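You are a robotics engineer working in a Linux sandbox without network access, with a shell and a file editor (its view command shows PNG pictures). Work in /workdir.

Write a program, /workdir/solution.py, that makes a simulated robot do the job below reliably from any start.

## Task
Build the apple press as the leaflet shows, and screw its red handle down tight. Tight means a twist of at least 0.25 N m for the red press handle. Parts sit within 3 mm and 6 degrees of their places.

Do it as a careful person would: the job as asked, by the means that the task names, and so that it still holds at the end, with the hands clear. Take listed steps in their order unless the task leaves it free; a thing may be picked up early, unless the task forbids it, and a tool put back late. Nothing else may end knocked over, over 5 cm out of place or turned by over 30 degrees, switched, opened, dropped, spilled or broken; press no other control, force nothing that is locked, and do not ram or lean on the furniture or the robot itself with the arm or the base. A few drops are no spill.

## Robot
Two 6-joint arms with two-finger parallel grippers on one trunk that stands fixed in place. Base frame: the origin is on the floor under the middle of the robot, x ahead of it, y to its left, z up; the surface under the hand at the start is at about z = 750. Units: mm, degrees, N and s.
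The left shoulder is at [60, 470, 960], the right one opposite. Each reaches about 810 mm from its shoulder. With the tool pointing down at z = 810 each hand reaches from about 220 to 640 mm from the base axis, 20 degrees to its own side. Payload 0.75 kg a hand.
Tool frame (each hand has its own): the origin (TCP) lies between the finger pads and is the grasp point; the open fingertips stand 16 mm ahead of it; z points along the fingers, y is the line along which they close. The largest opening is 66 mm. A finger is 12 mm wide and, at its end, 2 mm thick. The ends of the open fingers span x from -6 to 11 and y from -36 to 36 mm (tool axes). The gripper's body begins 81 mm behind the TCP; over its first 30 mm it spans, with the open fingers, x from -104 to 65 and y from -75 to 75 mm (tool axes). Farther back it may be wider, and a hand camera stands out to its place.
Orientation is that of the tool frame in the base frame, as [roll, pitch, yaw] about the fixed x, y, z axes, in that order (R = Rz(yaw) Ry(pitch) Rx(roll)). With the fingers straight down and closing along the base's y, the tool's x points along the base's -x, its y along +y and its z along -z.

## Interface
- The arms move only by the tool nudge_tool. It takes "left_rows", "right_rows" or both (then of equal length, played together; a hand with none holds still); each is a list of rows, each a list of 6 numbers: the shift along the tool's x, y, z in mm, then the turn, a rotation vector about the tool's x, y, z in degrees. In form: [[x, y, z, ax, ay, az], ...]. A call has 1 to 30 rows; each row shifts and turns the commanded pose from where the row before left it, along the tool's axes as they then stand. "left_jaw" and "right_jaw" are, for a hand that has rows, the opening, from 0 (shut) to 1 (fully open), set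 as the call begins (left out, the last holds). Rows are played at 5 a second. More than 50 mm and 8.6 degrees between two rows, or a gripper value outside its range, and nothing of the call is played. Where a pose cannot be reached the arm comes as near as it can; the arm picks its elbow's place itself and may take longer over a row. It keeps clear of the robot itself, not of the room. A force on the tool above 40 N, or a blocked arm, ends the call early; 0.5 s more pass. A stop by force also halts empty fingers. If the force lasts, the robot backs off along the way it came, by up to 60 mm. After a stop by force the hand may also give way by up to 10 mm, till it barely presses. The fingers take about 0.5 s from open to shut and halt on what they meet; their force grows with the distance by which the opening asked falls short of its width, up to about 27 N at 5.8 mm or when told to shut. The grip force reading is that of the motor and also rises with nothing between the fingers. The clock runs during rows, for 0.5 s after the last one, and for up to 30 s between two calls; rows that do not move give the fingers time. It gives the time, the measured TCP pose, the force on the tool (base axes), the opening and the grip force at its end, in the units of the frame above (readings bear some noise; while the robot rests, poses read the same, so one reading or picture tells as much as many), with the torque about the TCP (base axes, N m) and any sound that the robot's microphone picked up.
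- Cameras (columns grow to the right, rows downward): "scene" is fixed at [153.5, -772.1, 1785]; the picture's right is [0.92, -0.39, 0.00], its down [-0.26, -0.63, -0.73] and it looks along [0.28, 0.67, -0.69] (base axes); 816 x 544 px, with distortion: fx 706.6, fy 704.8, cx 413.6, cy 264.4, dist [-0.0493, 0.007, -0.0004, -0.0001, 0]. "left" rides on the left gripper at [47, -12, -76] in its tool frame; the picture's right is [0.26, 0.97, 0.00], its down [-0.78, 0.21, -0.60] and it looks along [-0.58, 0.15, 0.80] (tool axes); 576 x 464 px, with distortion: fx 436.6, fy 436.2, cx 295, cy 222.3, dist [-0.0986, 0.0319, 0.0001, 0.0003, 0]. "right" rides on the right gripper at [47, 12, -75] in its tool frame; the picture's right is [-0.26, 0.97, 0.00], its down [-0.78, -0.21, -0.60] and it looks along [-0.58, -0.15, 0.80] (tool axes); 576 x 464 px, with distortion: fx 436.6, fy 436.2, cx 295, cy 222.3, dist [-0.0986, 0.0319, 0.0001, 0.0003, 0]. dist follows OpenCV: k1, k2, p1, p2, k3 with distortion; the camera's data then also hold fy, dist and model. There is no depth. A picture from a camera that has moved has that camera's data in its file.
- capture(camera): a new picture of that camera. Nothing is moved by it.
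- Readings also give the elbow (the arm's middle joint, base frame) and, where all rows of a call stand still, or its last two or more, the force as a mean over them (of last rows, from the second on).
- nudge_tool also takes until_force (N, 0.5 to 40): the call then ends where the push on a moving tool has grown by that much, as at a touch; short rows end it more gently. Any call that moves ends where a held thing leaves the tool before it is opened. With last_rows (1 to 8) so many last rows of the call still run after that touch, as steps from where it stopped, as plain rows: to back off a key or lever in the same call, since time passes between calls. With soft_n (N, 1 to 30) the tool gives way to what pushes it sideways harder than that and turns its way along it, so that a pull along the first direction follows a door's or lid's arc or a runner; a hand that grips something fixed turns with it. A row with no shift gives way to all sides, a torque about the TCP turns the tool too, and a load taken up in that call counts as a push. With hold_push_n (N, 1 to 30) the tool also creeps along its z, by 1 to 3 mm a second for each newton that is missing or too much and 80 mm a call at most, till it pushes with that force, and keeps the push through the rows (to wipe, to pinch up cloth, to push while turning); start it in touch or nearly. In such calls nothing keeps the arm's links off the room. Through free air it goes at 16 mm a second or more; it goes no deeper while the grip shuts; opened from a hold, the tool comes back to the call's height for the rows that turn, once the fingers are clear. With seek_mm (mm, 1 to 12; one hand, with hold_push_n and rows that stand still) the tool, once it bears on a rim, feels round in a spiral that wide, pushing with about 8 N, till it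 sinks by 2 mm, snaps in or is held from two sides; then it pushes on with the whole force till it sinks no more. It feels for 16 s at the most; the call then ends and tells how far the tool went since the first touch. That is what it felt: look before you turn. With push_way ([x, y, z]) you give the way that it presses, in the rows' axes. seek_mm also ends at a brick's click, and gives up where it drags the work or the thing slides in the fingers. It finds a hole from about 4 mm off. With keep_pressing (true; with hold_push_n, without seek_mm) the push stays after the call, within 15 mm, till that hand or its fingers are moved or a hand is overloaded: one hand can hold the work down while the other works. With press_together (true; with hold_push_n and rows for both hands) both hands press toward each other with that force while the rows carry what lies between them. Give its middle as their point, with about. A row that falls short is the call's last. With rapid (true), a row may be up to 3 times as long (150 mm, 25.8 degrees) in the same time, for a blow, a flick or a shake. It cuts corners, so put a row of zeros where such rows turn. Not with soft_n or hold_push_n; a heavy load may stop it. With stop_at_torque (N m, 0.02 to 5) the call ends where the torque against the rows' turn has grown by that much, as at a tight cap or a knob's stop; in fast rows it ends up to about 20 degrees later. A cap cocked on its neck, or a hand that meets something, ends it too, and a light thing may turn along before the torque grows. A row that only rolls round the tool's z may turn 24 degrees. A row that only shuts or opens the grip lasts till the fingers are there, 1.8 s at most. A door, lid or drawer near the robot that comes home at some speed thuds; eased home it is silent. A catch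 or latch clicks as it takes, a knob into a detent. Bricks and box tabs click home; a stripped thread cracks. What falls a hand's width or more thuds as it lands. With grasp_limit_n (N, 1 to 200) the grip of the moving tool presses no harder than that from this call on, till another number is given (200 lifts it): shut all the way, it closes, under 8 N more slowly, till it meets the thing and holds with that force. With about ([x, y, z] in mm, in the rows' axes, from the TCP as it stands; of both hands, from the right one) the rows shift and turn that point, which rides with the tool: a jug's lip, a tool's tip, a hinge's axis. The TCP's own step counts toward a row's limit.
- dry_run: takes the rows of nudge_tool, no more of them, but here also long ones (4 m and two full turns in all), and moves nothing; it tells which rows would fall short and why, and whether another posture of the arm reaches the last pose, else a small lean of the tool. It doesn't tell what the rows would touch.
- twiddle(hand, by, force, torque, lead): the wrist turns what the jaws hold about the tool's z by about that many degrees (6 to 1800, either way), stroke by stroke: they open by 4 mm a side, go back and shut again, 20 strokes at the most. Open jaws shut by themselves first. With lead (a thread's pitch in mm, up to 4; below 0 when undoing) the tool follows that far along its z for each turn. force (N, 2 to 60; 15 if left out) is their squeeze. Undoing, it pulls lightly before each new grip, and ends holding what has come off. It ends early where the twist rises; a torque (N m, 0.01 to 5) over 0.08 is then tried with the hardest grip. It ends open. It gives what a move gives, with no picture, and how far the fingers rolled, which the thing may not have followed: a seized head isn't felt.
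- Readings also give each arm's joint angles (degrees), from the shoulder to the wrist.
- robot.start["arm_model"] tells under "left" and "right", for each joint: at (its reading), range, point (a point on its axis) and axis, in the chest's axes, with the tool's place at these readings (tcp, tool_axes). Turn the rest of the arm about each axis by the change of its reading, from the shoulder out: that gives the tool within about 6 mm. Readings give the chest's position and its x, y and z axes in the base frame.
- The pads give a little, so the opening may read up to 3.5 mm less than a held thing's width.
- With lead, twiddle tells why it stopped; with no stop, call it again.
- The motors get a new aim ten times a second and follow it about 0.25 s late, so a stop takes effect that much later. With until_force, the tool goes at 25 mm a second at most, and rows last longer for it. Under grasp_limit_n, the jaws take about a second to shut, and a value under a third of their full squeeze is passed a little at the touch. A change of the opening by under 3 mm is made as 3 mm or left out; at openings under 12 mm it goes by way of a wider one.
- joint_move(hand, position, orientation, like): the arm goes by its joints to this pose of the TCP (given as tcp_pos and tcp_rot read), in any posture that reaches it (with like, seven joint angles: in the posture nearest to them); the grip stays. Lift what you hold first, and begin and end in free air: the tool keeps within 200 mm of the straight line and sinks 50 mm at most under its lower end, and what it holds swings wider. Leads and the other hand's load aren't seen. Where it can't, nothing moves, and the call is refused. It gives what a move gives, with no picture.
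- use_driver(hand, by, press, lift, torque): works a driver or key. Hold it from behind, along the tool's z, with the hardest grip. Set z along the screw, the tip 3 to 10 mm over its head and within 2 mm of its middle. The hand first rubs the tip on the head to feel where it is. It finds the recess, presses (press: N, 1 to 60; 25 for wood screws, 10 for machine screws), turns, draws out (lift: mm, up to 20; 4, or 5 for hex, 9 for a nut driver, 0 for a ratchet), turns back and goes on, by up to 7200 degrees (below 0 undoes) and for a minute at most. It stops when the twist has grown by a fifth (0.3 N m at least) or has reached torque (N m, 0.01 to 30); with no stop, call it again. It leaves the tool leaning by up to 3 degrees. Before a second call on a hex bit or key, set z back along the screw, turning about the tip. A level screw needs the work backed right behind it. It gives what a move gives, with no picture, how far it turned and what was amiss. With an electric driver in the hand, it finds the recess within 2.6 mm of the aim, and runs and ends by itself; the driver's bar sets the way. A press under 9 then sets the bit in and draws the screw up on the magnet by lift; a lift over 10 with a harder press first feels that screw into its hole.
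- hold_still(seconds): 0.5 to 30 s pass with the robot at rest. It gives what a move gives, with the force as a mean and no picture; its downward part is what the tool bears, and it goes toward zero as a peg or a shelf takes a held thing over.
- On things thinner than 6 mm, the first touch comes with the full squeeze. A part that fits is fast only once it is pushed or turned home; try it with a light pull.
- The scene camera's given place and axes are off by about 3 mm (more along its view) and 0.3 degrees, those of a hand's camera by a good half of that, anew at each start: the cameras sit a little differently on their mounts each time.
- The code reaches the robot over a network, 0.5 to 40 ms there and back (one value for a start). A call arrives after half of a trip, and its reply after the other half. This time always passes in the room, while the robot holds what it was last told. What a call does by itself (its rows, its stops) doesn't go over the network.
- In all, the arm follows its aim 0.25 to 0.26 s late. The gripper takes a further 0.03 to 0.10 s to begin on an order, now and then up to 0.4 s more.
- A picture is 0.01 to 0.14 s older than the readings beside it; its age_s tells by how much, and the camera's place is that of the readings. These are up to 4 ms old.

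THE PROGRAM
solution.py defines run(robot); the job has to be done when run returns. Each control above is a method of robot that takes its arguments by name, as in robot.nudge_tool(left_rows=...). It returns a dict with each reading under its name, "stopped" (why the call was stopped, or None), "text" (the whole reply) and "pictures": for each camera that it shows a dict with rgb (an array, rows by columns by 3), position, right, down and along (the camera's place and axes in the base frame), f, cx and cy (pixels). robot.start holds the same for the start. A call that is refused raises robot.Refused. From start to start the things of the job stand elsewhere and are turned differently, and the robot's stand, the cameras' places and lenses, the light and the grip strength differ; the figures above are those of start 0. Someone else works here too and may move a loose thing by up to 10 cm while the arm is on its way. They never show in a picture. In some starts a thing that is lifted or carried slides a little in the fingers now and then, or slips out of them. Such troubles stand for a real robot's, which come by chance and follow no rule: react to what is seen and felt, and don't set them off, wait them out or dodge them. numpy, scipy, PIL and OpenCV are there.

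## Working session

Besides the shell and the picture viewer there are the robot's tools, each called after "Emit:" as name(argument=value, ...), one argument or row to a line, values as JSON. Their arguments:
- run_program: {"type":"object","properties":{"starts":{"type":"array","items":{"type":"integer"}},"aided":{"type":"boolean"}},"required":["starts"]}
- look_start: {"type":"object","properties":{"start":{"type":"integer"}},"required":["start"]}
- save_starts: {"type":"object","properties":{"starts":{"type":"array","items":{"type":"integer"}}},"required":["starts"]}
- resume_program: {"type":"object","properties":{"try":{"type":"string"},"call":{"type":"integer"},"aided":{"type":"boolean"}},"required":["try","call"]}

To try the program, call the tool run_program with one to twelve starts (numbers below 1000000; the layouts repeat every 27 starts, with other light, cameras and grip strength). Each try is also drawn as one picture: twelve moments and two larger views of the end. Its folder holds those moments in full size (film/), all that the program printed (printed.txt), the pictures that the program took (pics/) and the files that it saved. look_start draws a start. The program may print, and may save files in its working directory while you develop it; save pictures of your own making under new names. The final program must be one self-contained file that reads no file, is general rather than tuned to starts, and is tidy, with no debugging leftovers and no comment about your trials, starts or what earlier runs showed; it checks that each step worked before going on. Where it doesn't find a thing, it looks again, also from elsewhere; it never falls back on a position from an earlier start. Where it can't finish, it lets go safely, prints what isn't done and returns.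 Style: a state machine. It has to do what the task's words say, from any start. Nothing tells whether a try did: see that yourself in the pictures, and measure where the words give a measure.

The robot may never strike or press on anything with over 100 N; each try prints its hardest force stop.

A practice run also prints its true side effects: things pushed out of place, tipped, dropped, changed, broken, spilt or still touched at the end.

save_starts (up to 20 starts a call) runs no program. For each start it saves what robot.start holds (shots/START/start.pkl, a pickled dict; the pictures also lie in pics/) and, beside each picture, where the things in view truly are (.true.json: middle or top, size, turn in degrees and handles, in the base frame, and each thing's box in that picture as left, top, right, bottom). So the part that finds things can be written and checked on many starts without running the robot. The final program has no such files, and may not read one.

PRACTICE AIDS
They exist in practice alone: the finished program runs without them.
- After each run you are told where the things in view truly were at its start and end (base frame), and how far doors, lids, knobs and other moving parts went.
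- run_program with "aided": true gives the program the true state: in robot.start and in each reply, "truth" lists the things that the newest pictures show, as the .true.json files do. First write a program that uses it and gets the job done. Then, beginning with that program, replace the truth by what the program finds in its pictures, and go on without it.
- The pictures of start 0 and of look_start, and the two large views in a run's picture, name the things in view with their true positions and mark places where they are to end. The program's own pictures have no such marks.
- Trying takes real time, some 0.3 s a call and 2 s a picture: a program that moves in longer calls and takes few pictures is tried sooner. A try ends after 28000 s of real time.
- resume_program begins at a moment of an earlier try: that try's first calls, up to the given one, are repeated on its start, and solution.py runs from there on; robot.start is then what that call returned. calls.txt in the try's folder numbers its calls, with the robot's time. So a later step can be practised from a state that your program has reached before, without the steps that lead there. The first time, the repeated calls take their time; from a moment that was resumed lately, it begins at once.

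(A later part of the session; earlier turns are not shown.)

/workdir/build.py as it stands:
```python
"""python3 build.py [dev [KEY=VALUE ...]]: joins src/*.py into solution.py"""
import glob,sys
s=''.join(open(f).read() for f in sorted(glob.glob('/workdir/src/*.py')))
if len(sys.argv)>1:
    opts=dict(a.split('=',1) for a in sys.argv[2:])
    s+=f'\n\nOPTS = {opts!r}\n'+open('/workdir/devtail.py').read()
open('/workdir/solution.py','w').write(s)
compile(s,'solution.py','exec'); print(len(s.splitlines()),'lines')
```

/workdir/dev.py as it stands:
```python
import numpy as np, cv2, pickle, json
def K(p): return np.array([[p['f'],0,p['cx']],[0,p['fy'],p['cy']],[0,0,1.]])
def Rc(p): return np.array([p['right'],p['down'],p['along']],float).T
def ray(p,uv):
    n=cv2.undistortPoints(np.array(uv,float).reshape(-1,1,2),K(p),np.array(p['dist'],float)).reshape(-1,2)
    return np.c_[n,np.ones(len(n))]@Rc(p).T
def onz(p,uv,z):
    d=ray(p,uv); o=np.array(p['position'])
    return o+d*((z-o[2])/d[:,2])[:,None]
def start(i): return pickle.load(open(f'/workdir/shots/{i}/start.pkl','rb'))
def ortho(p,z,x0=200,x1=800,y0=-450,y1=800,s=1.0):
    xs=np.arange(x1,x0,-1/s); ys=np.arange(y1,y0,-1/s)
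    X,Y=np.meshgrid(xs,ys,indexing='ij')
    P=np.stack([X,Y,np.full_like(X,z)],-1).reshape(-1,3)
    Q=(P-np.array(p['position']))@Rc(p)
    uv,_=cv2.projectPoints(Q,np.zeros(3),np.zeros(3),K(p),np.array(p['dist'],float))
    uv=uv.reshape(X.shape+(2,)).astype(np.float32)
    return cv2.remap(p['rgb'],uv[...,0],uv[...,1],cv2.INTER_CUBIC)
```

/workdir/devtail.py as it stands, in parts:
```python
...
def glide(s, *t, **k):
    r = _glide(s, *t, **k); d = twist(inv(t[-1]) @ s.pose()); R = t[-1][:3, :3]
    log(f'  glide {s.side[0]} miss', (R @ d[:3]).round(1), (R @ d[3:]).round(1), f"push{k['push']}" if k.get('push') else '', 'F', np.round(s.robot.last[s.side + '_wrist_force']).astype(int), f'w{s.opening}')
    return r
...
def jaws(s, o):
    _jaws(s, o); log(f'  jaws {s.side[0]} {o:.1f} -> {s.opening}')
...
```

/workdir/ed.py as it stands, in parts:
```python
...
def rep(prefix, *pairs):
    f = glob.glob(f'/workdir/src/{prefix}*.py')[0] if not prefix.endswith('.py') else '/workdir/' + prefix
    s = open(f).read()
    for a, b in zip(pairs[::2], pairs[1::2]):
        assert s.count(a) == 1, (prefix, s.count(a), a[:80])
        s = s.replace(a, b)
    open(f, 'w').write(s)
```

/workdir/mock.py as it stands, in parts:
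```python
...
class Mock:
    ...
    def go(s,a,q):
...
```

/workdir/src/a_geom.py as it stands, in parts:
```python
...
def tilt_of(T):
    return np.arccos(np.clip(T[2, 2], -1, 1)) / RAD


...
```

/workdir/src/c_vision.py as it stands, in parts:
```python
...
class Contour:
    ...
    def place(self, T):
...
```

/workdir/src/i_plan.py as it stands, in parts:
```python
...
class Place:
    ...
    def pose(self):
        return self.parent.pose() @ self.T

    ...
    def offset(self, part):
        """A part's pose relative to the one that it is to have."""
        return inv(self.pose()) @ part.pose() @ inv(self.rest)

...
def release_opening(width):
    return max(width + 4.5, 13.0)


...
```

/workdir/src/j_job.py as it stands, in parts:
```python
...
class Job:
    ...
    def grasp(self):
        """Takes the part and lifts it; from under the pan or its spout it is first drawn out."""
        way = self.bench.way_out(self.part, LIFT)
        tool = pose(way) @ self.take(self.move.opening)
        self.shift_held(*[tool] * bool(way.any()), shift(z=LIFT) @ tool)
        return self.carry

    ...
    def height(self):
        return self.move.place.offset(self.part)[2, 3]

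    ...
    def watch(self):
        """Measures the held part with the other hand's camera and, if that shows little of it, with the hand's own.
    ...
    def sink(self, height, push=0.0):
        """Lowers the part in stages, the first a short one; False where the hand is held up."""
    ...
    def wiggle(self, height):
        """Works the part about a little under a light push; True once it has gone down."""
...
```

View /workdir/v/a.png

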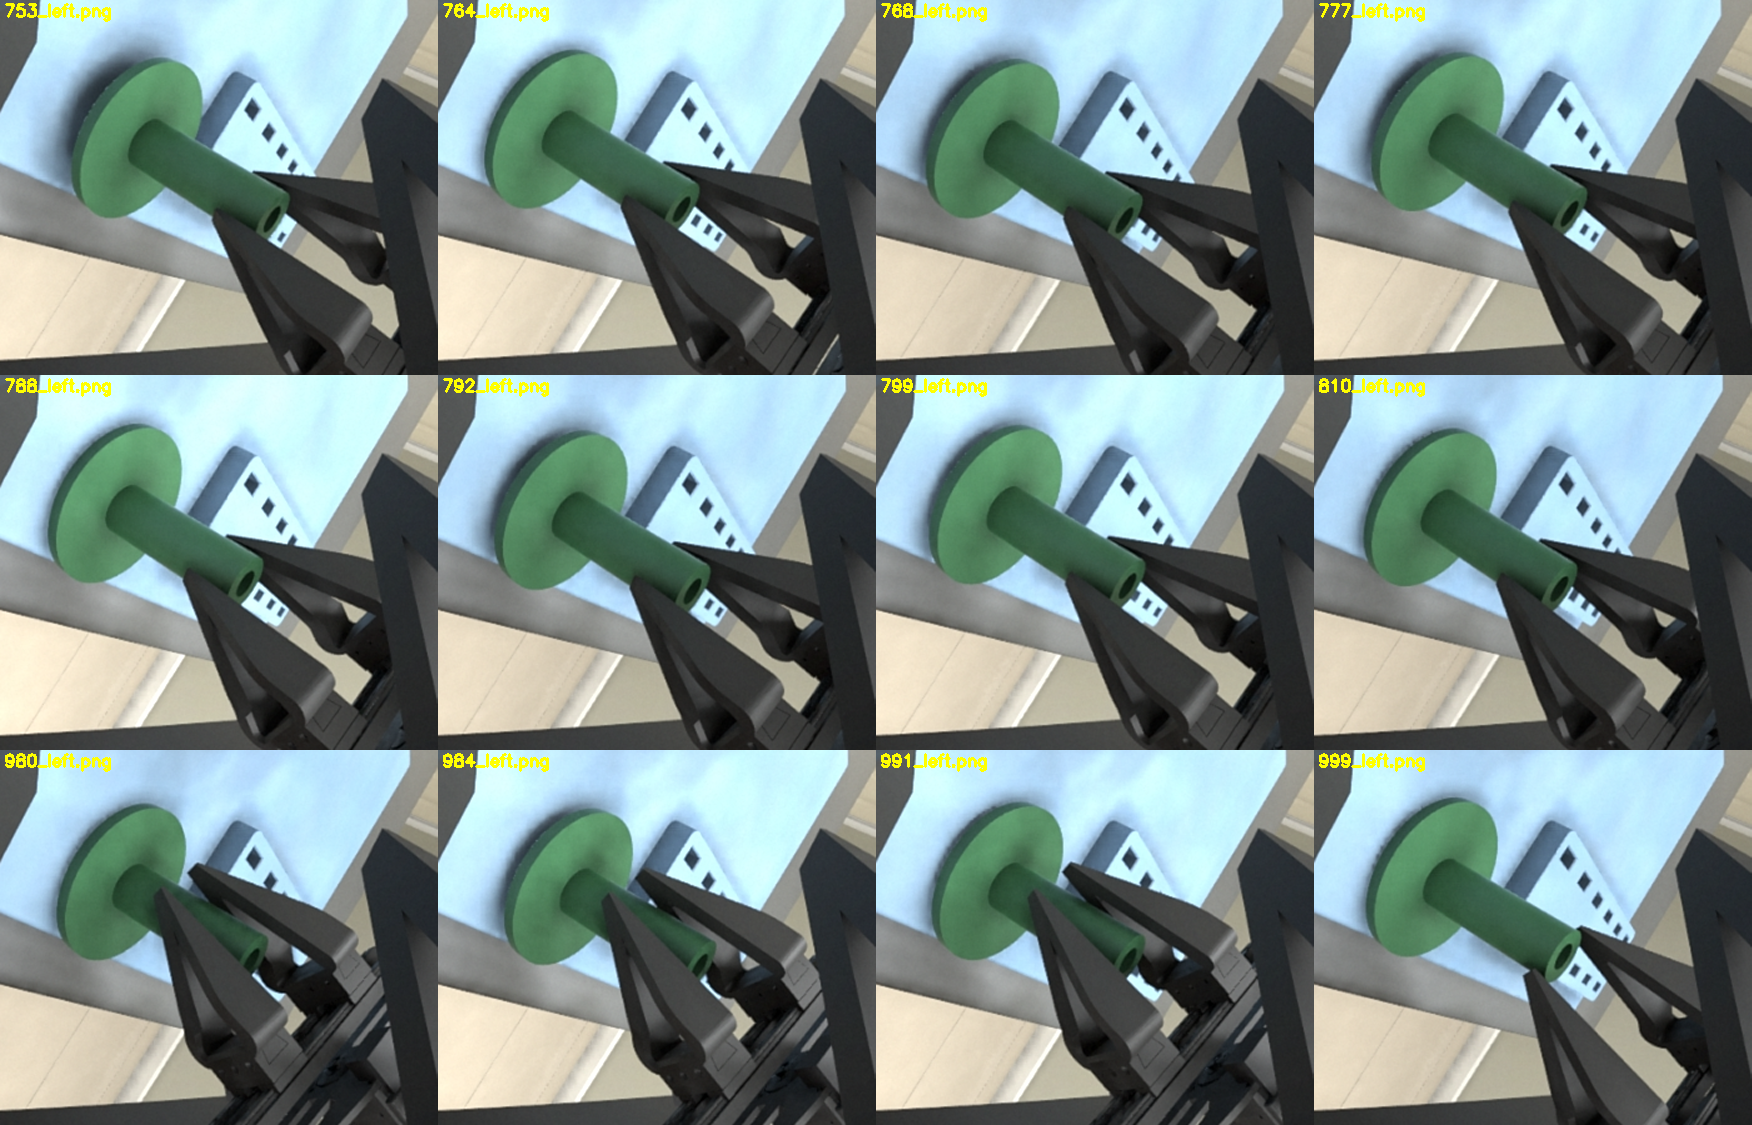

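```bash
cd /workdir && cat ed.py && PYTHONPATH=/workdir python3 - <<'EOF'
from ed import rep
rep('j_',
'''    def holding(self):
''',
'''    def perches(self):
        """Whether the part is the handle on its way to the spindle, whose tip alone is to hold it."""
        return self.part is self.bench.handle and self.move.place.final

    def leeway(self):
        """How far short of its place the part may seem to be when it is let go."""
        return 1.2 + 0.1 * self.tries if self.perches() else 4.0 if self.move.place.final else 10.0

    def holding(self):
''',
'''        """Measures the held part with the other hand's camera and, if that shows little of it, with the hand's own.
''',
'''        """Measures the held part with the other hand's camera and, if that is not enough, with the hand's own.
''',
'''            if seen < 65:
''',
'''            if seen < 65 or self.perches():
''',
'''                if self.height() < stage + 4:
''',
'''                if self.height() < stage + min(self.leeway(), 4):
''',
'''        down = self.sink(goal, 3 * (not gates[1:])) or self.wiggle(goal)
        may_pivot = norm(move.grasp[:2, 3]) > 30 and move.place.final
        if (gates[1:] or may_pivot or not down) and self.watch():
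            down = self.height() < goal + 4 + 4 * len(gates[1:]) and tilt_of(move.place.offset(self.part)) < 6
''',
'''        down = self.sink(goal, 6 if self.perches() else 3 * (not gates[1:])) or self.wiggle(goal)
        may_pivot = norm(move.grasp[:2, 3]) > 30 and move.place.final
        if (gates[1:] or may_pivot or self.perches() or not down) and self.watch():
            down = self.height() < goal + self.leeway() + 4 * len(gates[1:]) and tilt_of(move.place.offset(self.part)) < 6
''',
'''        arm.glide(arm.pose(), free=False)
        arm.jaws(release_opening(move.width + 1))
''',
'''        arm.glide(arm.pose(), push=2 * self.perches(), free=False)
        arm.jaws(release_opening(move.width + 1 + 12 * self.perches()))
''')
EOF
python3 build.py; cat mk.sh; grep -n "def \|^class " mock.py | head -50
```

```text
import glob
def rep(prefix, *pairs):
    f = glob.glob(f'/workdir/src/{prefix}*.py')[0] if not prefix.endswith('.py') else '/workdir/' + prefix
    s = open(f).read()
    for a, b in zip(pairs[::2], pairs[1::2]):
        assert s.count(a) == 1, (prefix, s.count(a), a[:80])
        s = s.replace(a, b)
    open(f, 'w').write(s)
2573 lines
#!/bin/bash
# mk.sh "ARGS1" "ARGS2" ... : mock runs, two at a time, short output
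printf '%s\n' "$@" | OMP_NUM_THREADS=1 OPENBLAS_NUM_THREADS=1 xargs -P2 -I{} sh -c 'timeout 270 python3 -u /workdir/mock.py {} 2>&1 | grep -v "^ *[\^~]*$" | awk "!s[\$0]++" | cut -c1-120 | head -24'
10:def _rays(self, pixels):
16:class Mock:
18:    def __init__(s):
30:    def tool(s,a): return tool_at(a,s.q[a]+s.err[a])
31:    def reply(s,stopped=None):
36:    def go(s,a,q):
46:    def hold_still(s,seconds): s.t+=seconds; return s.reply()
47:    def joint_move(s,hand,position,orientation,like):
50:    def drop(s,a,wild=False):
68:    def nudge_tool(s,**k):
92:    def capture(s,camera):
121:    def calibrate(s):
134:    def choose(s):
152:    def Rotation_poses(r,n): W=np.tile(np.eye(4),(n,1,1)); W[:,:3,:3]=Rotation.from_rotvec(r.normal(0,.3,(n,3))*[1,1,0]).as_matrix(); return W
```

```bash
cd /workdir && cp solution.py /tmp/plain_b.py && sed -n 112,175p mock.py; ./mk.sh "3 stop=3" "5 skip=14"
```

```text
                dark={'rack':lambda:hole(HOLES,11.5,23.6),'floor':lambda:hole(SLOTS,10.65,22.7)|hole([np.eye(4)],18.6,18.6),'pan':lambda:hole([np.eye(4)],18.6,18.6)|((p[:,0]>80)&(np.abs(p[:,1])<9.7)),'washer':lambda:rr<7.4,'piston':lambda:rr<6.35}.get(n,lambda:False)()
                depth[v0:v1,u0:u1][hit]=t[hit]; im[v0:v1,u0:u1][hit]=np.outer(shade*np.where(top&dark,.45,1),COL[n])
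        im=np.clip(cv2.GaussianBlur(im,(0,0),.7)+s.rng.normal(0,1.5,im.shape),0,255).astype(np.uint8); cv2.imwrite(f'p{N[0]:04d}.png',im[...,::-1])
        return dict(pictures={camera:dict(S0['pictures'][camera],rgb=im)})
M=Mock()
_g2=Arm.glide
Arm.glide=lambda s,*t,push=0,**k:_g2(s,*t,**k)
if 'skip' in O:
    _choose=Job.choose; _cal=Job.calibrate
    def calibrate(s):
        r=_cal(s); b=s.bench; used=[]
        for p in b.parts[:int(O['skip'])]:
            if p.name=='stave':
                Z=max(b.vacant(b.floor),key=lambda T:norm((b.floor.pose()@T)[:2,3]-SHOULDERS['left'][:2])); w=[w for w in M.W if w[0]=='stave' and norm((w[1]-p.pose())[:3,3])<25][0]
                w[1]=M.stand@shift(z=34)@turn('z',180)@Z; p.put(b.floor,Z,IN_SLOT)
            else:
                [w for w in M.W if w[0]==p.name][0][1]=M.stand@shift(z=SEATS[p.name])@turn('z',180); p.put(b.stand,shift(z=SEATS[p.name])@turn('z',180+wrap(yaw_of(b.stand.T),90)-yaw_of(b.stand.T)),np.full(6,.3))
            p.seated=True
        return r
    calibrate.__name__='calibrate'; Job.calibrate=calibrate
if 'throw' in O:
    _choose2=Job.choose; LEFT=[int(O.get('n',4))]; T0=[None]
    def choose(s):
        b=s.bench; name=O['throw']; p=s.part
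        if T0[0]:
            w=T0[0][1]; _print(f'  -> {"ok" if p.seated else "FAILED"} calls {N[0]-T0[0][0]} tries {s.tries} true z {w[1][2,3]-762:.0f} tilt {tilt_of(w[1]):.0f} r {norm((w[1]-M.stand)[:2,3]):.0f}')
        else:
            _choose2(s); p=s.part; w=min([w for w in M.W if w[0]==name],key=lambda w:norm((w[1]-p.pose())[:3,3]))
        if not LEFT[0]: raise Done
        LEFT[0]-=1; p.seated=False; k=KINDS[name]; r=M.rng; M.held.clear()
        for a in b.arms: a.held=None; b.park(a)
        g=Ground([(KINDS[v[0]].shape,v[1]) for v in M.W if v is not w],np.array([150.,750,-400,700]),750.); mat=M.W[0][1][:3,3]
        while True:
            c=mat[:2]+r.uniform([-165,-400],[120,330 if name!='stave' else 100]); rest=([np.eye(4)]+k.toppled*2)[r.integers(1+2*len(k.toppled))] if name!='stave' else k.toppled[int(r.random()<.2)]
            W=shift(*c)@turn('z',r.uniform(0,360))@Rotation_poses(r,300)@rest@pose(-k.shape.middle); W[0]=shift(*c)@turn('z',r.uniform(0,360))@rest@pose(-k.shape.middle)
            o=g.drop(k,W); z=apply(W,k.shape.middle[None])[:,0,2]; j=(z+o*3).argmin()
            if o[j]<8 and z[j]<762+62 and norm(c-M.stand[:2,3])>60: break
        w[1]=W[j]; m=apply(W[j],k.shape.middle); log('MOCK d throw',m.round(),f'tilt {tilt_of(W[j]):.0f}'); _print(f'[{N[0]}] throw',(m-M.stand[:3,3]).round(),f'tilt {tilt_of(W[j]):.0f}',end='')
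        p.parent=p.T=None; p.near=m+r.normal(0,30,3); _choose2(s); s.part=p; T0[0]=(N[0],w)
        return s.search
    def Rotation_poses(r,n): W=np.tile(np.eye(4),(n,1,1)); W[:,:3,:3]=Rotation.from_rotvec(r.normal(0,.3,(n,3))*[1,1,0]).as_matrix(); return W
    choose.__name__='choose'; Job.choose=choose; Job.give_up=choose; Job.likes=lambda s:[s.part]*(s.part.T is not None); TRIES=10; OPTS['quiet']=1
_print('mock',I,O); run(M)
mock 3 {'stop': '3'}
seated 3 troubles 0 real 60 cpu 61
mock 5 {'skip': '14'}
[326] The press is built and its handle is tight.
seated 18 troubles 0 real 97 cpu 97
```

```bash
cd /workdir && python3 build.py dev troubles=30 quiet=1 calls=1400
```

```text
2743 lines
```

Emit:
run_program(
  starts=[127,128,129,130,131,132,133,134,135,136,137,138],
)

```text
start 127: the program ran to its end; ended at 1626 s after 1058 calls; force stops 0; side effects: none; picture: runs/033_start127/film.png
truly, at the start (base frame, mm): steel juice pan middle [544.0, 380.0, 772.0], turned -90.0 degrees; black slotted floor middle [355.0, 385.0, 777.0], turned -177.0 degrees; beech stave middle [363.0, 27.0, 807.0], turned 0.0 degrees; beech stave middle [363.0, -18.0, 807.0], turned 0.0 degrees; beech stave middle [363.0, -63.0, 807.0], turned 0.0 degrees; beech stave middle [363.0, -108.0, 807.0], turned 0.0 degrees; beech stave middle [363.0, -153.0, 807.0], turned 0.0 degrees; beech stave middle [363.0, -198.0, 807.0], turned 0.0 degrees; beech stave middle [418.0, 27.0, 807.0], turned 0.0 degrees; beech stave middle [418.0, -18.0, 807.0], turned 0.0 degrees; beech stave middle [418.0, -63.0, 807.0], turned 0.0 degrees; beech stave middle [418.0, -108.0, 807.0], turned 0.0 degrees; beech stave middle [418.0, -153.0, 807.0], turned 0.0 degrees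; beech stave middle [418.0, -198.0, 807.0], turned 0.0 degrees; steel hoop middle [581.0, -62.0, 771.0], turned -4.0 degrees; green press piston middle [537.0, -212.0, 803.0], turned -76.0 degrees
truly, at the end (base frame, mm): steel juice pan middle [519.0, 180.0, 802.0], turned -92.0 degrees; black slotted floor middle [533.0, 180.0, 811.0], turned 179.0 degrees; beech stave middle [579.0, 205.0, 841.0], turned 29.0 degrees; beech stave middle [532.0, 128.0, 841.0], turned 88.0 degrees; beech stave middle [585.0, 179.0, 841.0], turned -1.0 degrees; beech stave middle [560.0, 225.0, 841.0], turned 59.0 degrees; beech stave middle [534.0, 232.0, 841.0], turned 89.0 degrees; beech stave middle [508.0, 226.0, 841.0], turned 120.0 degrees; beech stave middle [578.0, 153.0, 841.0], turned -31.0 degrees; beech stave middle [558.0, 134.0, 841.0], turned 119.0 degrees; beech stave middle [506.0, 136.0, 841.0], turned 58.0 degrees; beech stave middle [488.0, 155.0, 841.0], turned 28.0 degrees; beech stave middle [489.0, 207.0, 841.0], turned -31.0 degrees; beech stave middle [481.0, 181.0, 841.0], turned -1.0 degrees; steel hoop middle [533.0, 180.0, 879.0], turned 24.0 degrees; green press piston middle [534.0, 180.0, 867.0], turned -24.0 degrees
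seated 18 troubles 3 real 3269 cpu 182

start 128: the program ran to its end; ended at 1505 s after 955 calls; force stops 0; side effects: none; picture: runs/033_start128/film.png
truly, at the start (base frame, mm): steel juice pan middle [544.0, 330.0, 772.0], turned -90.0 degrees; black slotted floor middle [361.0, 521.0, 777.0], turned -94.0 degrees; beech stave middle [363.0, -23.0, 807.0], turned 0.0 degrees; beech stave middle [363.0, -68.0, 807.0], turned 0.0 degrees; beech stave middle [363.0, -113.0, 807.0], turned 0.0 degrees; beech stave middle [363.0, -158.0, 807.0], turned 0.0 degrees; beech stave middle [363.0, -203.0, 807.0], turned 0.0 degrees; beech stave middle [363.0, -248.0, 807.0], turned 0.0 degrees; beech stave middle [418.0, -23.0, 807.0], turned 0.0 degrees; beech stave middle [418.0, -68.0, 807.0], turned 0.0 degrees; beech stave middle [418.0, -113.0, 807.0], turned 0.0 degrees; beech stave middle [418.0, -158.0, 807.0], turned 0.0 degrees; beech stave middle [418.0, -203.0, 807.0], turned 0.0 degrees; beech stave middle [418.0, -248.0, 807.0], turned 0.0 degrees; steel hoop middle [556.0, -63.0, 771.0], turned -68.0 degrees; green press piston middle [606.0, -262.0, 803.0], turned -150.0 degrees
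truly, at the end (base frame, mm): steel juice pan middle [519.0, 130.0, 802.0], turned -91.0 degrees; black slotted floor middle [533.0, 130.0, 811.0], turned -90.0 degrees; beech stave middle [559.0, 85.0, 841.0], turned -59.0 degrees; beech stave middle [578.0, 157.0, 841.0], turned 31.0 degrees; beech stave middle [533.0, 78.0, 841.0], turned 91.0 degrees; beech stave middle [488.0, 104.0, 841.0], turned 30.0 degrees; beech stave middle [506.0, 175.0, 841.0], turned 120.0 degrees; beech stave middle [532.0, 182.0, 841.0], turned 91.0 degrees; beech stave middle [578.0, 105.0, 841.0], turned -30.0 degrees; beech stave middle [585.0, 131.0, 841.0], turned 0.0 degrees; beech stave middle [507.0, 85.0, 841.0], turned 61.0 degrees; beech stave middle [488.0, 156.0, 841.0], turned -30.0 degrees; beech stave middle [481.0, 130.0, 841.0], turned 0.0 degrees; beech stave middle [558.0, 175.0, 841.0], turned 61.0 degrees; steel hoop middle [533.0, 130.0, 879.0], turned -39.0 degrees; green press piston middle [533.0, 130.0, 867.0], turned -104.0 degrees
seated 18 troubles 0 real 3150 cpu 166

start 129: the program ran to its end; ended at 1700 s after 1107 calls; force stops 0; side effects: none; picture: runs/033_start129/film.png
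truly, at the start (base frame, mm): steel juice pan middle [689.0, 358.0, 772.0], turned 81.0 degrees; black slotted floor middle [463.0, 475.0, 777.0], turned -90.0 degrees; beech stave middle [413.0, -23.0, 807.0], turned 0.0 degrees; beech stave middle [413.0, -68.0, 807.0], turned 0.0 degrees; beech stave middle [413.0, -113.0, 807.0], turned 0.0 degrees; beech stave middle [413.0, -158.0, 807.0], turned 0.0 degrees; beech stave middle [413.0, -203.0, 807.0], turned 0.0 degrees; beech stave middle [413.0, -248.0, 807.0], turned 0.0 degrees; beech stave middle [468.0, -23.0, 807.0], turned 0.0 degrees; beech stave middle [468.0, -68.0, 807.0], turned 0.0 degrees; beech stave middle [468.0, -113.0, 807.0], turned 0.0 degrees; beech stave middle [468.0, -158.0, 807.0], turned 0.0 degrees; beech stave middle [468.0, -203.0, 807.0], turned 0.0 degrees; beech stave middle [468.0, -248.0, 807.0], turned 0.0 degrees; steel hoop middle [587.0, -38.0, 771.0], turned -80.0 degrees; green press piston middle [630.0, -263.0, 803.0], turned -109.0 degrees
truly, at the end (base frame, mm): steel juice pan middle [569.0, 130.0, 802.0], turned -88.0 degrees; black slotted floor middle [583.0, 130.0, 811.0], turned -90.0 degrees; beech stave middle [609.0, 85.0, 841.0], turned -60.0 degrees; beech stave middle [635.0, 130.0, 841.0], turned 0.0 degrees; beech stave middle [583.0, 78.0, 841.0], turned 90.0 degrees; beech stave middle [583.0, 182.0, 841.0], turned 90.0 degrees; beech stave middle [628.0, 104.0, 841.0], turned -30.0 degrees; beech stave middle [628.0, 156.0, 841.0], turned 30.0 degrees; beech stave middle [531.0, 130.0, 841.0], turned 0.0 degrees; beech stave middle [538.0, 104.0, 841.0], turned 30.0 degrees; beech stave middle [557.0, 85.0, 841.0], turned 60.0 degrees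; steel hoop middle [582.0, 130.0, 879.0], turned -103.0 degrees; green press piston middle [584.0, 130.0, 867.0], turned -70.0 degrees; brass thrust washer middle [583.0, 130.0, 912.0], turned -151.0 degrees; red press handle middle [583.0, 130.0, 932.0], turned 121.0 degrees
seated 18 troubles 2 real 3464 cpu 198

start 130: the program ran to its end; ended at 1610 s after 1065 calls; force stops 0; side effects: none; picture: runs/033_start130/film.png
truly, at the start (base frame, mm): steel juice pan middle [620.0, 325.0, 772.0], turned -72.0 degrees; black slotted floor middle [382.0, 463.0, 777.0], turned 65.0 degrees; beech stave middle [363.0, -73.0, 807.0], turned 0.0 degrees; beech stave middle [363.0, -118.0, 807.0], turned 0.0 degrees; beech stave middle [363.0, -163.0, 807.0], turned 0.0 degrees; beech stave middle [363.0, -208.0, 807.0], turned 0.0 degrees; beech stave middle [363.0, -253.0, 807.0], turned 0.0 degrees; beech stave middle [363.0, -298.0, 807.0], turned 0.0 degrees; beech stave middle [418.0, -73.0, 807.0], turned 0.0 degrees; beech stave middle [418.0, -118.0, 807.0], turned 0.0 degrees; beech stave middle [418.0, -163.0, 807.0], turned 0.0 degrees; beech stave middle [418.0, -208.0, 807.0], turned 0.0 degrees; beech stave middle [418.0, -253.0, 807.0], turned 0.0 degrees; beech stave middle [418.0, -298.0, 807.0], turned 0.0 degrees; steel hoop middle [553.0, -139.0, 771.0], turned 94.0 degrees; green press piston middle [591.0, -333.0, 803.0], turned -18.0 degrees
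truly, at the end (base frame, mm): steel juice pan middle [519.0, 81.0, 802.0], turned -92.0 degrees; black slotted floor middle [533.0, 80.0, 811.0], turned -1.0 degrees; beech stave middle [578.0, 53.0, 841.0], turned -31.0 degrees; beech stave middle [532.0, 28.0, 841.0], turned 89.0 degrees; beech stave middle [585.0, 79.0, 841.0], turned -1.0 degrees; beech stave middle [534.0, 132.0, 841.0], turned 89.0 degrees; beech stave middle [558.0, 35.0, 841.0], turned -61.0 degrees; beech stave middle [579.0, 105.0, 841.0], turned 29.0 degrees; beech stave middle [489.0, 107.0, 841.0], turned -31.0 degrees; beech stave middle [481.0, 81.0, 841.0], turned -1.0 degrees; beech stave middle [488.0, 55.0, 841.0], turned 29.0 degrees; beech stave middle [507.0, 36.0, 841.0], turned 59.0 degrees; steel hoop middle [533.0, 80.0, 879.0], turned 141.0 degrees; green press piston middle [534.0, 80.0, 867.0], turned 63.0 degrees; brass thrust washer middle [533.0, 80.0, 912.0], turned 50.0 degrees; red press handle middle [533.0, 80.0, 932.0], turned 134.0 degrees
seated 18 troubles 1 real 3420 cpu 182

start 131: the program ran to its end; ended at 1479 s after 963 calls; force stops 0; side effects: none; picture: runs/033_start131/film.png
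truly, at the start (base frame, mm): steel juice pan middle [633.0, 454.0, 772.0], turned 123.0 degrees; black slotted floor middle [382.0, 530.0, 777.0], turned 110.0 degrees; beech stave middle [363.0, 27.0, 807.0], turned 0.0 degrees; beech stave middle [363.0, -18.0, 807.0], turned 0.0 degrees; beech stave middle [363.0, -63.0, 807.0], turned 0.0 degrees; beech stave middle [363.0, -108.0, 807.0], turned 0.0 degrees; beech stave middle [363.0, -153.0, 807.0], turned 0.0 degrees; beech stave middle [363.0, -198.0, 807.0], turned 0.0 degrees; beech stave middle [418.0, 27.0, 807.0], turned 0.0 degrees; beech stave middle [418.0, -18.0, 807.0], turned 0.0 degrees; beech stave middle [418.0, -63.0, 807.0], turned 0.0 degrees; beech stave middle [418.0, -108.0, 807.0], turned 0.0 degrees; beech stave middle [418.0, -153.0, 807.0], turned 0.0 degrees; beech stave middle [418.0, -198.0, 807.0], turned 0.0 degrees; steel hoop middle [531.0, -16.0, 771.0], turned 17.0 degrees; green press piston middle [606.0, -224.0, 803.0], turned 63.0 degrees
truly, at the end (base frame, mm): steel juice pan middle [519.0, 181.0, 802.0], turned -92.0 degrees; black slotted floor middle [533.0, 180.0, 811.0], turned 90.0 degrees; beech stave middle [578.0, 206.0, 841.0], turned 30.0 degrees; beech stave middle [585.0, 180.0, 841.0], turned 0.0 degrees; beech stave middle [533.0, 128.0, 841.0], turned 90.0 degrees; beech stave middle [559.0, 225.0, 841.0], turned 60.0 degrees; beech stave middle [533.0, 232.0, 841.0], turned 90.0 degrees; beech stave middle [507.0, 225.0, 841.0], turned 120.0 degrees; beech stave middle [578.0, 154.0, 841.0], turned -30.0 degrees; beech stave middle [559.0, 135.0, 841.0], turned 120.0 degrees; beech stave middle [507.0, 135.0, 841.0], turned 60.0 degrees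; beech stave middle [488.0, 154.0, 841.0], turned 30.0 degrees; beech stave middle [481.0, 180.0, 841.0], turned 0.0 degrees; steel hoop middle [533.0, 179.0, 879.0], turned 30.0 degrees; green press piston middle [533.0, 180.0, 867.0], turned 138.0 degrees; brass thrust washer middle [533.0, 180.0, 912.0], turned 71.0 degrees
seated 18 troubles 0 real 2962 cpu 160

start 132: the program ran to its end; ended at 1406 s after 903 calls; force stops 0; side effects: none; picture: runs/033_start132/film.png
truly, at the start (base frame, mm): steel juice pan middle [560.0, 399.0, 772.0], turned -12.0 degrees; black slotted floor middle [336.0, 453.0, 777.0], turned -123.0 degrees; beech stave middle [313.0, -22.0, 807.0], turned 0.0 degrees; beech stave middle [313.0, -67.0, 807.0], turned 0.0 degrees; beech stave middle [313.0, -112.0, 807.0], turned 0.0 degrees; beech stave middle [313.0, -157.0, 807.0], turned 0.0 degrees; beech stave middle [313.0, -202.0, 807.0], turned 0.0 degrees; beech stave middle [313.0, -247.0, 807.0], turned 0.0 degrees; beech stave middle [368.0, -22.0, 807.0], turned 0.0 degrees; beech stave middle [368.0, -67.0, 807.0], turned 0.0 degrees; beech stave middle [368.0, -112.0, 807.0], turned 0.0 degrees; beech stave middle [368.0, -157.0, 807.0], turned 0.0 degrees; beech stave middle [368.0, -202.0, 807.0], turned 0.0 degrees; beech stave middle [368.0, -247.0, 807.0], turned 0.0 degrees; steel hoop middle [459.0, -84.0, 771.0], turned -177.0 degrees; green press piston middle [523.0, -278.0, 803.0], turned -134.0 degrees
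truly, at the end (base frame, mm): steel juice pan middle [469.0, 130.0, 802.0], turned -89.0 degrees; black slotted floor middle [483.0, 130.0, 811.0], turned -180.0 degrees; beech stave middle [483.0, 78.0, 841.0], turned 90.0 degrees; beech stave middle [535.0, 130.0, 841.0], turned 0.0 degrees; beech stave middle [528.0, 156.0, 841.0], turned 30.0 degrees; beech stave middle [458.0, 85.0, 841.0], turned 60.0 degrees; beech stave middle [431.0, 130.0, 841.0], turned 0.0 degrees; beech stave middle [529.0, 104.0, 841.0], turned -30.0 degrees; beech stave middle [509.0, 85.0, 841.0], turned 120.0 degrees; beech stave middle [509.0, 175.0, 841.0], turned 60.0 degrees; beech stave middle [483.0, 182.0, 841.0], turned 90.0 degrees; beech stave middle [438.0, 104.0, 841.0], turned 30.0 degrees; steel hoop middle [483.0, 130.0, 879.0], turned -154.0 degrees; green press piston middle [483.0, 130.0, 867.0], turned -74.0 degrees; brass thrust washer middle [483.0, 130.0, 912.0], turned 161.0 degrees; red press handle middle [483.0, 130.0, 932.0], turned 179.0 degrees
seated 18 troubles 0 real 2843 cpu 170

start 133: the program ran to its end; ended at 1387 s after 970 calls; force stops 0; side effects: none; picture: runs/033_start133/film.png
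truly, at the start (base frame, mm): steel juice pan middle [581.0, 358.0, 772.0], turned 150.0 degrees; black slotted floor middle [325.0, 526.0, 777.0], turned -33.0 degrees; beech stave middle [313.0, -22.0, 807.0], turned 0.0 degrees; beech stave middle [313.0, -67.0, 807.0], turned 0.0 degrees; beech stave middle [313.0, -112.0, 807.0], turned 0.0 degrees; beech stave middle [313.0, -157.0, 807.0], turned 0.0 degrees; beech stave middle [313.0, -202.0, 807.0], turned 0.0 degrees; beech stave middle [313.0, -247.0, 807.0], turned 0.0 degrees; beech stave middle [368.0, -22.0, 807.0], turned 0.0 degrees; beech stave middle [368.0, -67.0, 807.0], turned 0.0 degrees; beech stave middle [368.0, -112.0, 807.0], turned 0.0 degrees; beech stave middle [368.0, -157.0, 807.0], turned 0.0 degrees; beech stave middle [368.0, -202.0, 807.0], turned 0.0 degrees; beech stave middle [368.0, -247.0, 807.0], turned 0.0 degrees; steel hoop middle [502.0, -74.0, 771.0], turned 180.0 degrees; green press piston middle [488.0, -304.0, 801.0], turned -167.0 degrees
truly, at the end (base frame, mm): steel juice pan middle [469.0, 130.0, 802.0], turned -91.0 degrees; black slotted floor middle [483.0, 130.0, 811.0], turned 0.0 degrees; beech stave middle [528.0, 105.0, 841.0], turned -29.0 degrees; beech stave middle [483.0, 78.0, 841.0], turned 91.0 degrees; beech stave middle [508.0, 175.0, 841.0], turned 60.0 degrees; beech stave middle [437.0, 156.0, 841.0], turned -30.0 degrees; beech stave middle [482.0, 182.0, 841.0], turned 90.0 degrees; beech stave middle [528.0, 157.0, 841.0], turned 31.0 degrees; beech stave middle [509.0, 86.0, 841.0], turned 121.0 degrees; beech stave middle [458.0, 85.0, 841.0], turned 60.0 degrees; beech stave middle [431.0, 130.0, 841.0], turned 0.0 degrees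; beech stave middle [457.0, 175.0, 841.0], turned 121.0 degrees; beech stave middle [438.0, 104.0, 841.0], turned 30.0 degrees; steel hoop middle [483.0, 130.0, 879.0], turned 167.0 degrees; green press piston middle [484.0, 130.0, 867.0], turned -44.0 degrees; brass thrust washer middle [473.0, 101.0, 850.0], turned -41.0 degrees
seated 16 troubles 13 real 2679 cpu 217

start 134: the program ran to its end; ended at 1050 s after 742 calls; force stops 0; side effects: none; picture: runs/033_start134/film.png
truly, at the start (base frame, mm): steel juice pan middle [585.0, 352.0, 772.0], turned -81.0 degrees; black slotted floor middle [413.0, 533.0, 777.0], turned 176.0 degrees; beech stave middle [363.0, -22.0, 807.0], turned 0.0 degrees; beech stave middle [363.0, -67.0, 807.0], turned 0.0 degrees; beech stave middle [363.0, -112.0, 807.0], turned 0.0 degrees; beech stave middle [363.0, -157.0, 807.0], turned 0.0 degrees; beech stave middle [363.0, -202.0, 807.0], turned 0.0 degrees; beech stave middle [363.0, -247.0, 807.0], turned 0.0 degrees; beech stave middle [418.0, -22.0, 807.0], turned 0.0 degrees; beech stave middle [418.0, -67.0, 807.0], turned 0.0 degrees; beech stave middle [418.0, -112.0, 807.0], turned 0.0 degrees; beech stave middle [418.0, -157.0, 807.0], turned 0.0 degrees; beech stave middle [418.0, -202.0, 807.0], turned 0.0 degrees; beech stave middle [418.0, -247.0, 807.0], turned 0.0 degrees; steel hoop middle [521.0, -45.0, 771.0], turned 175.0 degrees; green press piston middle [490.0, -270.0, 803.0], turned 71.0 degrees
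truly, at the end (base frame, mm): steel juice pan middle [519.0, 130.0, 802.0], turned -91.0 degrees; black slotted floor middle [533.0, 130.0, 811.0], turned 179.0 degrees; beech stave middle [577.0, 103.0, 841.0], turned -31.0 degrees; beech stave middle [558.0, 85.0, 841.0], turned -61.0 degrees; beech stave middle [532.0, 78.0, 841.0], turned 88.0 degrees; beech stave middle [487.0, 105.0, 841.0], turned 28.0 degrees; beech stave middle [481.0, 132.0, 841.0], turned -1.0 degrees; beech stave middle [560.0, 175.0, 841.0], turned 59.0 degrees; beech stave middle [683.0, 135.0, 754.0], turned -104.0 degrees; beech stave middle [579.0, 155.0, 841.0], turned 29.0 degrees; beech stave middle [585.0, 129.0, 841.0], turned -1.0 degrees; beech stave middle [508.0, 176.0, 841.0], turned 119.0 degrees; beech stave middle [534.0, 182.0, 841.0], turned 89.0 degrees; beech stave middle [506.0, 86.0, 841.0], turned 58.0 degrees; steel hoop middle [521.0, -45.0, 771.0], turned 175.0 degrees; green press piston middle [490.0, -270.0, 803.0], turned 71.0 degrees
seated 13 troubles 13 real 1979 cpu 152

start 135: the program ran to its end; ended at 1494 s after 953 calls; force stops 0; side effects: none; picture: runs/033_start135/film.png
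truly, at the start (base frame, mm): steel juice pan middle [638.0, 454.0, 772.0], turned 136.0 degrees; black slotted floor middle [373.0, 553.0, 777.0], turned 38.0 degrees; beech stave middle [363.0, 28.0, 807.0], turned 0.0 degrees; beech stave middle [363.0, -17.0, 807.0], turned 0.0 degrees; beech stave middle [363.0, -62.0, 807.0], turned 0.0 degrees; beech stave middle [363.0, -107.0, 807.0], turned 0.0 degrees; beech stave middle [363.0, -152.0, 807.0], turned 0.0 degrees; beech stave middle [363.0, -197.0, 807.0], turned 0.0 degrees; beech stave middle [418.0, 28.0, 807.0], turned 0.0 degrees; beech stave middle [418.0, -17.0, 807.0], turned 0.0 degrees; beech stave middle [418.0, -62.0, 807.0], turned 0.0 degrees; beech stave middle [418.0, -107.0, 807.0], turned 0.0 degrees; beech stave middle [418.0, -152.0, 807.0], turned 0.0 degrees; beech stave middle [418.0, -197.0, 807.0], turned 0.0 degrees; steel hoop middle [572.0, -34.0, 771.0], turned 60.0 degrees; green press piston middle [508.0, -188.0, 803.0], turned -165.0 degrees
truly, at the end (base frame, mm): steel juice pan middle [519.0, 180.0, 802.0], turned -90.0 degrees; black slotted floor middle [533.0, 180.0, 811.0], turned -2.0 degrees; beech stave middle [579.0, 205.0, 841.0], turned 28.0 degrees; beech stave middle [558.0, 134.0, 841.0], turned 118.0 degrees; beech stave middle [531.0, 128.0, 841.0], turned 88.0 degrees; beech stave middle [561.0, 224.0, 841.0], turned 58.0 degrees; beech stave middle [487.0, 156.0, 841.0], turned 28.0 degrees; beech stave middle [481.0, 182.0, 841.0], turned -2.0 degrees; beech stave middle [577.0, 153.0, 841.0], turned -32.0 degrees; beech stave middle [585.0, 179.0, 841.0], turned -2.0 degrees; beech stave middle [506.0, 136.0, 841.0], turned 58.0 degrees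; beech stave middle [535.0, 232.0, 841.0], turned 88.0 degrees; beech stave middle [509.0, 226.0, 841.0], turned -62.0 degrees; steel hoop middle [534.0, 180.0, 879.0], turned 113.0 degrees; green press piston middle [533.0, 181.0, 867.0], turned -135.0 degrees; brass thrust washer middle [533.0, 181.0, 912.0], turned 32.0 degrees
seated 18 troubles 0 real 3031 cpu 163

start 136: the program ran to its end; ended at 1389 s after 897 calls; force stops 0; side effects: none; picture: runs/033_start136/film.png
truly, at the start (base frame, mm): steel juice pan middle [494.0, 430.0, 772.0], turned -90.0 degrees; black slotted floor middle [460.0, 602.0, 777.0], turned -177.0 degrees; beech stave middle [313.0, 78.0, 807.0], turned 0.0 degrees; beech stave middle [313.0, 33.0, 807.0], turned 0.0 degrees; beech stave middle [313.0, -12.0, 807.0], turned 0.0 degrees; beech stave middle [313.0, -57.0, 807.0], turned 0.0 degrees; beech stave middle [313.0, -102.0, 807.0], turned 0.0 degrees; beech stave middle [313.0, -147.0, 807.0], turned 0.0 degrees; beech stave middle [368.0, 78.0, 807.0], turned 0.0 degrees; beech stave middle [368.0, 33.0, 807.0], turned 0.0 degrees; beech stave middle [368.0, -12.0, 807.0], turned 0.0 degrees; beech stave middle [368.0, -57.0, 807.0], turned 0.0 degrees; beech stave middle [368.0, -102.0, 807.0], turned 0.0 degrees; beech stave middle [368.0, -147.0, 807.0], turned 0.0 degrees; steel hoop middle [509.0, 33.0, 771.0], turned -8.0 degrees; green press piston middle [473.0, -208.0, 800.0], turned 7.0 degrees
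truly, at the end (base frame, mm): steel juice pan middle [469.0, 230.0, 802.0], turned -91.0 degrees; black slotted floor middle [483.0, 231.0, 811.0], turned 180.0 degrees; beech stave middle [483.0, 178.0, 841.0], turned 90.0 degrees; beech stave middle [528.0, 205.0, 841.0], turned -30.0 degrees; beech stave middle [509.0, 275.0, 841.0], turned 60.0 degrees; beech stave middle [457.0, 185.0, 841.0], turned 60.0 degrees; beech stave middle [438.0, 204.0, 841.0], turned 30.0 degrees; beech stave middle [431.0, 231.0, 841.0], turned 0.0 degrees; beech stave middle [535.0, 231.0, 841.0], turned 0.0 degrees; beech stave middle [509.0, 186.0, 841.0], turned -60.0 degrees; beech stave middle [528.0, 256.0, 841.0], turned 30.0 degrees; beech stave middle [484.0, 282.0, 841.0], turned 90.0 degrees; beech stave middle [457.0, 276.0, 841.0], turned 120.0 degrees; steel hoop middle [483.0, 230.0, 879.0], turned -12.0 degrees; green press piston middle [483.0, 230.0, 867.0], turned 45.0 degrees; brass thrust washer middle [483.0, 230.0, 912.0], turned -104.0 degrees
seated 18 troubles 1 real 2871 cpu 157

start 137: the program ran to its end; ended at 1432 s after 929 calls; force stops 0; side effects: none; picture: runs/033_start137/film.png
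truly, at the start (base frame, mm): steel juice pan middle [612.0, 458.0, 772.0], turned -109.0 degrees; black slotted floor middle [386.0, 516.0, 777.0], turned 156.0 degrees; beech stave middle [363.0, 27.0, 807.0], turned 0.0 degrees; beech stave middle [363.0, -18.0, 807.0], turned 0.0 degrees; beech stave middle [363.0, -63.0, 807.0], turned 0.0 degrees; beech stave middle [363.0, -108.0, 807.0], turned 0.0 degrees; beech stave middle [363.0, -153.0, 807.0], turned 0.0 degrees; beech stave middle [363.0, -198.0, 807.0], turned 0.0 degrees; beech stave middle [418.0, 27.0, 807.0], turned 0.0 degrees; beech stave middle [418.0, -18.0, 807.0], turned 0.0 degrees; beech stave middle [418.0, -63.0, 807.0], turned 0.0 degrees; beech stave middle [418.0, -108.0, 807.0], turned 0.0 degrees; beech stave middle [418.0, -153.0, 807.0], turned 0.0 degrees; beech stave middle [418.0, -198.0, 807.0], turned 0.0 degrees; steel hoop middle [510.0, -40.0, 771.0], turned 83.0 degrees; green press piston middle [550.0, -190.0, 803.0], turned -153.0 degrees
truly, at the end (base frame, mm): steel juice pan middle [533.0, 194.0, 802.0], turned -178.0 degrees; black slotted floor middle [533.0, 180.0, 811.0], turned -179.0 degrees; beech stave middle [578.0, 155.0, 841.0], turned -29.0 degrees; beech stave middle [578.0, 207.0, 841.0], turned 31.0 degrees; beech stave middle [534.0, 128.0, 841.0], turned 91.0 degrees; beech stave middle [532.0, 232.0, 841.0], turned 91.0 degrees; beech stave middle [506.0, 225.0, 841.0], turned 121.0 degrees; beech stave middle [585.0, 181.0, 841.0], turned 1.0 degrees; beech stave middle [560.0, 136.0, 841.0], turned 121.0 degrees; beech stave middle [508.0, 135.0, 841.0], turned 61.0 degrees; beech stave middle [488.0, 154.0, 841.0], turned 31.0 degrees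; beech stave middle [488.0, 206.0, 841.0], turned -30.0 degrees; beech stave middle [481.0, 180.0, 841.0], turned 1.0 degrees; steel hoop middle [533.0, 181.0, 879.0], turned 101.0 degrees; green press piston middle [533.0, 180.0, 867.0], turned -107.0 degrees; brass thrust washer middle [533.0, 180.0, 912.0], turned 15.0 degrees
seated 18 troubles 1 real 2931 cpu 145

start 138: the program ran to its end; ended at 1560 s after 1028 calls; force stops 0; side effects: none; picture: runs/033_start138/film.png
truly, at the start (base frame, mm): steel juice pan middle [494.0, 280.0, 772.0], turned -90.0 degrees; black slotted floor middle [419.0, 486.0, 777.0], turned 158.0 degrees; beech stave middle [313.0, -72.0, 807.0], turned 0.0 degrees; beech stave middle [313.0, -117.0, 807.0], turned 0.0 degrees; beech stave middle [313.0, -162.0, 807.0], turned 0.0 degrees; beech stave middle [313.0, -207.0, 807.0], turned 0.0 degrees; beech stave middle [313.0, -252.0, 807.0], turned 0.0 degrees; beech stave middle [313.0, -297.0, 807.0], turned 0.0 degrees; beech stave middle [368.0, -72.0, 807.0], turned 0.0 degrees; beech stave middle [368.0, -117.0, 807.0], turned 0.0 degrees; beech stave middle [368.0, -162.0, 807.0], turned 0.0 degrees; beech stave middle [368.0, -207.0, 807.0], turned 0.0 degrees; beech stave middle [368.0, -252.0, 807.0], turned 0.0 degrees; beech stave middle [368.0, -297.0, 807.0], turned 0.0 degrees; steel hoop middle [518.0, -100.0, 771.0], turned -90.0 degrees; green press piston middle [462.0, -327.0, 803.0], turned 8.0 degrees
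truly, at the end (base frame, mm): steel juice pan middle [469.0, 81.0, 802.0], turned -91.0 degrees; black slotted floor middle [483.0, 80.0, 811.0], turned 90.0 degrees; beech stave middle [528.0, 55.0, 841.0], turned -30.0 degrees; beech stave middle [483.0, 29.0, 841.0], turned 90.0 degrees; beech stave middle [528.0, 107.0, 841.0], turned 31.0 degrees; beech stave middle [431.0, 80.0, 841.0], turned 0.0 degrees; beech stave middle [438.0, 54.0, 841.0], turned 30.0 degrees; beech stave middle [509.0, 35.0, 841.0], turned -60.0 degrees; beech stave middle [535.0, 81.0, 841.0], turned 1.0 degrees; beech stave middle [457.0, 35.0, 841.0], turned 60.0 degrees; beech stave middle [457.0, 125.0, 841.0], turned 120.0 degrees; beech stave middle [482.0, 132.0, 841.0], turned 90.0 degrees; beech stave middle [509.0, 126.0, 841.0], turned 60.0 degrees; steel hoop middle [484.0, 80.0, 879.0], turned -53.0 degrees; green press piston middle [484.0, 80.0, 867.0], turned 40.0 degrees; brass thrust washer middle [483.0, 80.0, 912.0], turned -110.0 degrees
seated 18 troubles 0 real 3311 cpu 167
```

```bash
cd /workdir && python3 build.py; for d in runs/033_*; do echo "== $d"; grep PRINT $d/log.txt | cut -c1-110 | awk '{k=$0; sub(/^\[[0-9]+\] /,"",k); if(!s[k]++) print}' | head -8; done; cat lg.sh
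```

```text
2573 lines
== runs/033_start127
[91] PRINT carry: the left arm was stopped: stopped in row 7 (left hand): the held thing left the tool; the co
[678] PRINT carry: the left arm was stopped: stopped in row 1 (left hand): the held thing left the tool; the c
[796] PRINT grasp: the washer has left the fingers
[1056] PRINT The press is built and its handle is tight.
== runs/033_start128
[955] PRINT The press is built and its handle is tight.
== runs/033_start129
[831] PRINT grasp: the piston has left the fingers
[882] PRINT carry: the left arm was stopped: stopped in row 7 (left hand): the held thing left the tool; the c
[1107] PRINT The press is built and its handle is tight.
== runs/033_start130
[707] PRINT approach: the hoop is not where it was
[1063] PRINT The press is built and its handle is tight.
== runs/033_start131
[960] PRINT The press is built and its handle is tight.
== runs/033_start132
[901] PRINT The press is built and its handle is tight.
== runs/033_start133
[210] PRINT lower: the stave is held up 9 mm over its place
[759] PRINT lower: the washer is held up 19 mm over its place
[771] PRINT lower: the washer is held up 20 mm over its place
[792] PRINT check: the washer is not in its place
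[799] PRINT plan: no way to take the washer to its place
[873] PRINT search: the washer is not found
[966] PRINT Not in place: washer, handle.
[966] PRINT The handle is not screwed tight.
== runs/033_start134
[171] PRINT check: the stave is not in its place
[712] PRINT plan: no way to take the stave to its place
[740] PRINT plan: too many tries at the stave
[742] PRINT Not in place: stave, hoop, piston, washer, handle.
[742] PRINT The handle is not screwed tight.
== runs/033_start135
[953] PRINT The press is built and its handle is tight.
== runs/033_start136
[628] PRINT grasp: the piston has left the fingers
[897] PRINT The press is built and its handle is tight.
== runs/033_start137
[50] PRINT approach: the pan is not where it was
[926] PRINT The press is built and its handle is tight.
== runs/033_start138
[1027] PRINT The press is built and its handle is tight.
#!/bin/bash
# lg.sh RUN from to [width]
awk -v a=$2 -v b=$3 '{n=substr($1,2,length($1)-2)+0; if (n>=a && n<=b) print}' /workdir/runs/$1/log.txt | grep -v "None {.stops so" | sed -E 's/\[ +/[/g; s/  +/ /g; s/\. / /g; s/\.\]/]/g' | cut -c1-${4:-150}
```

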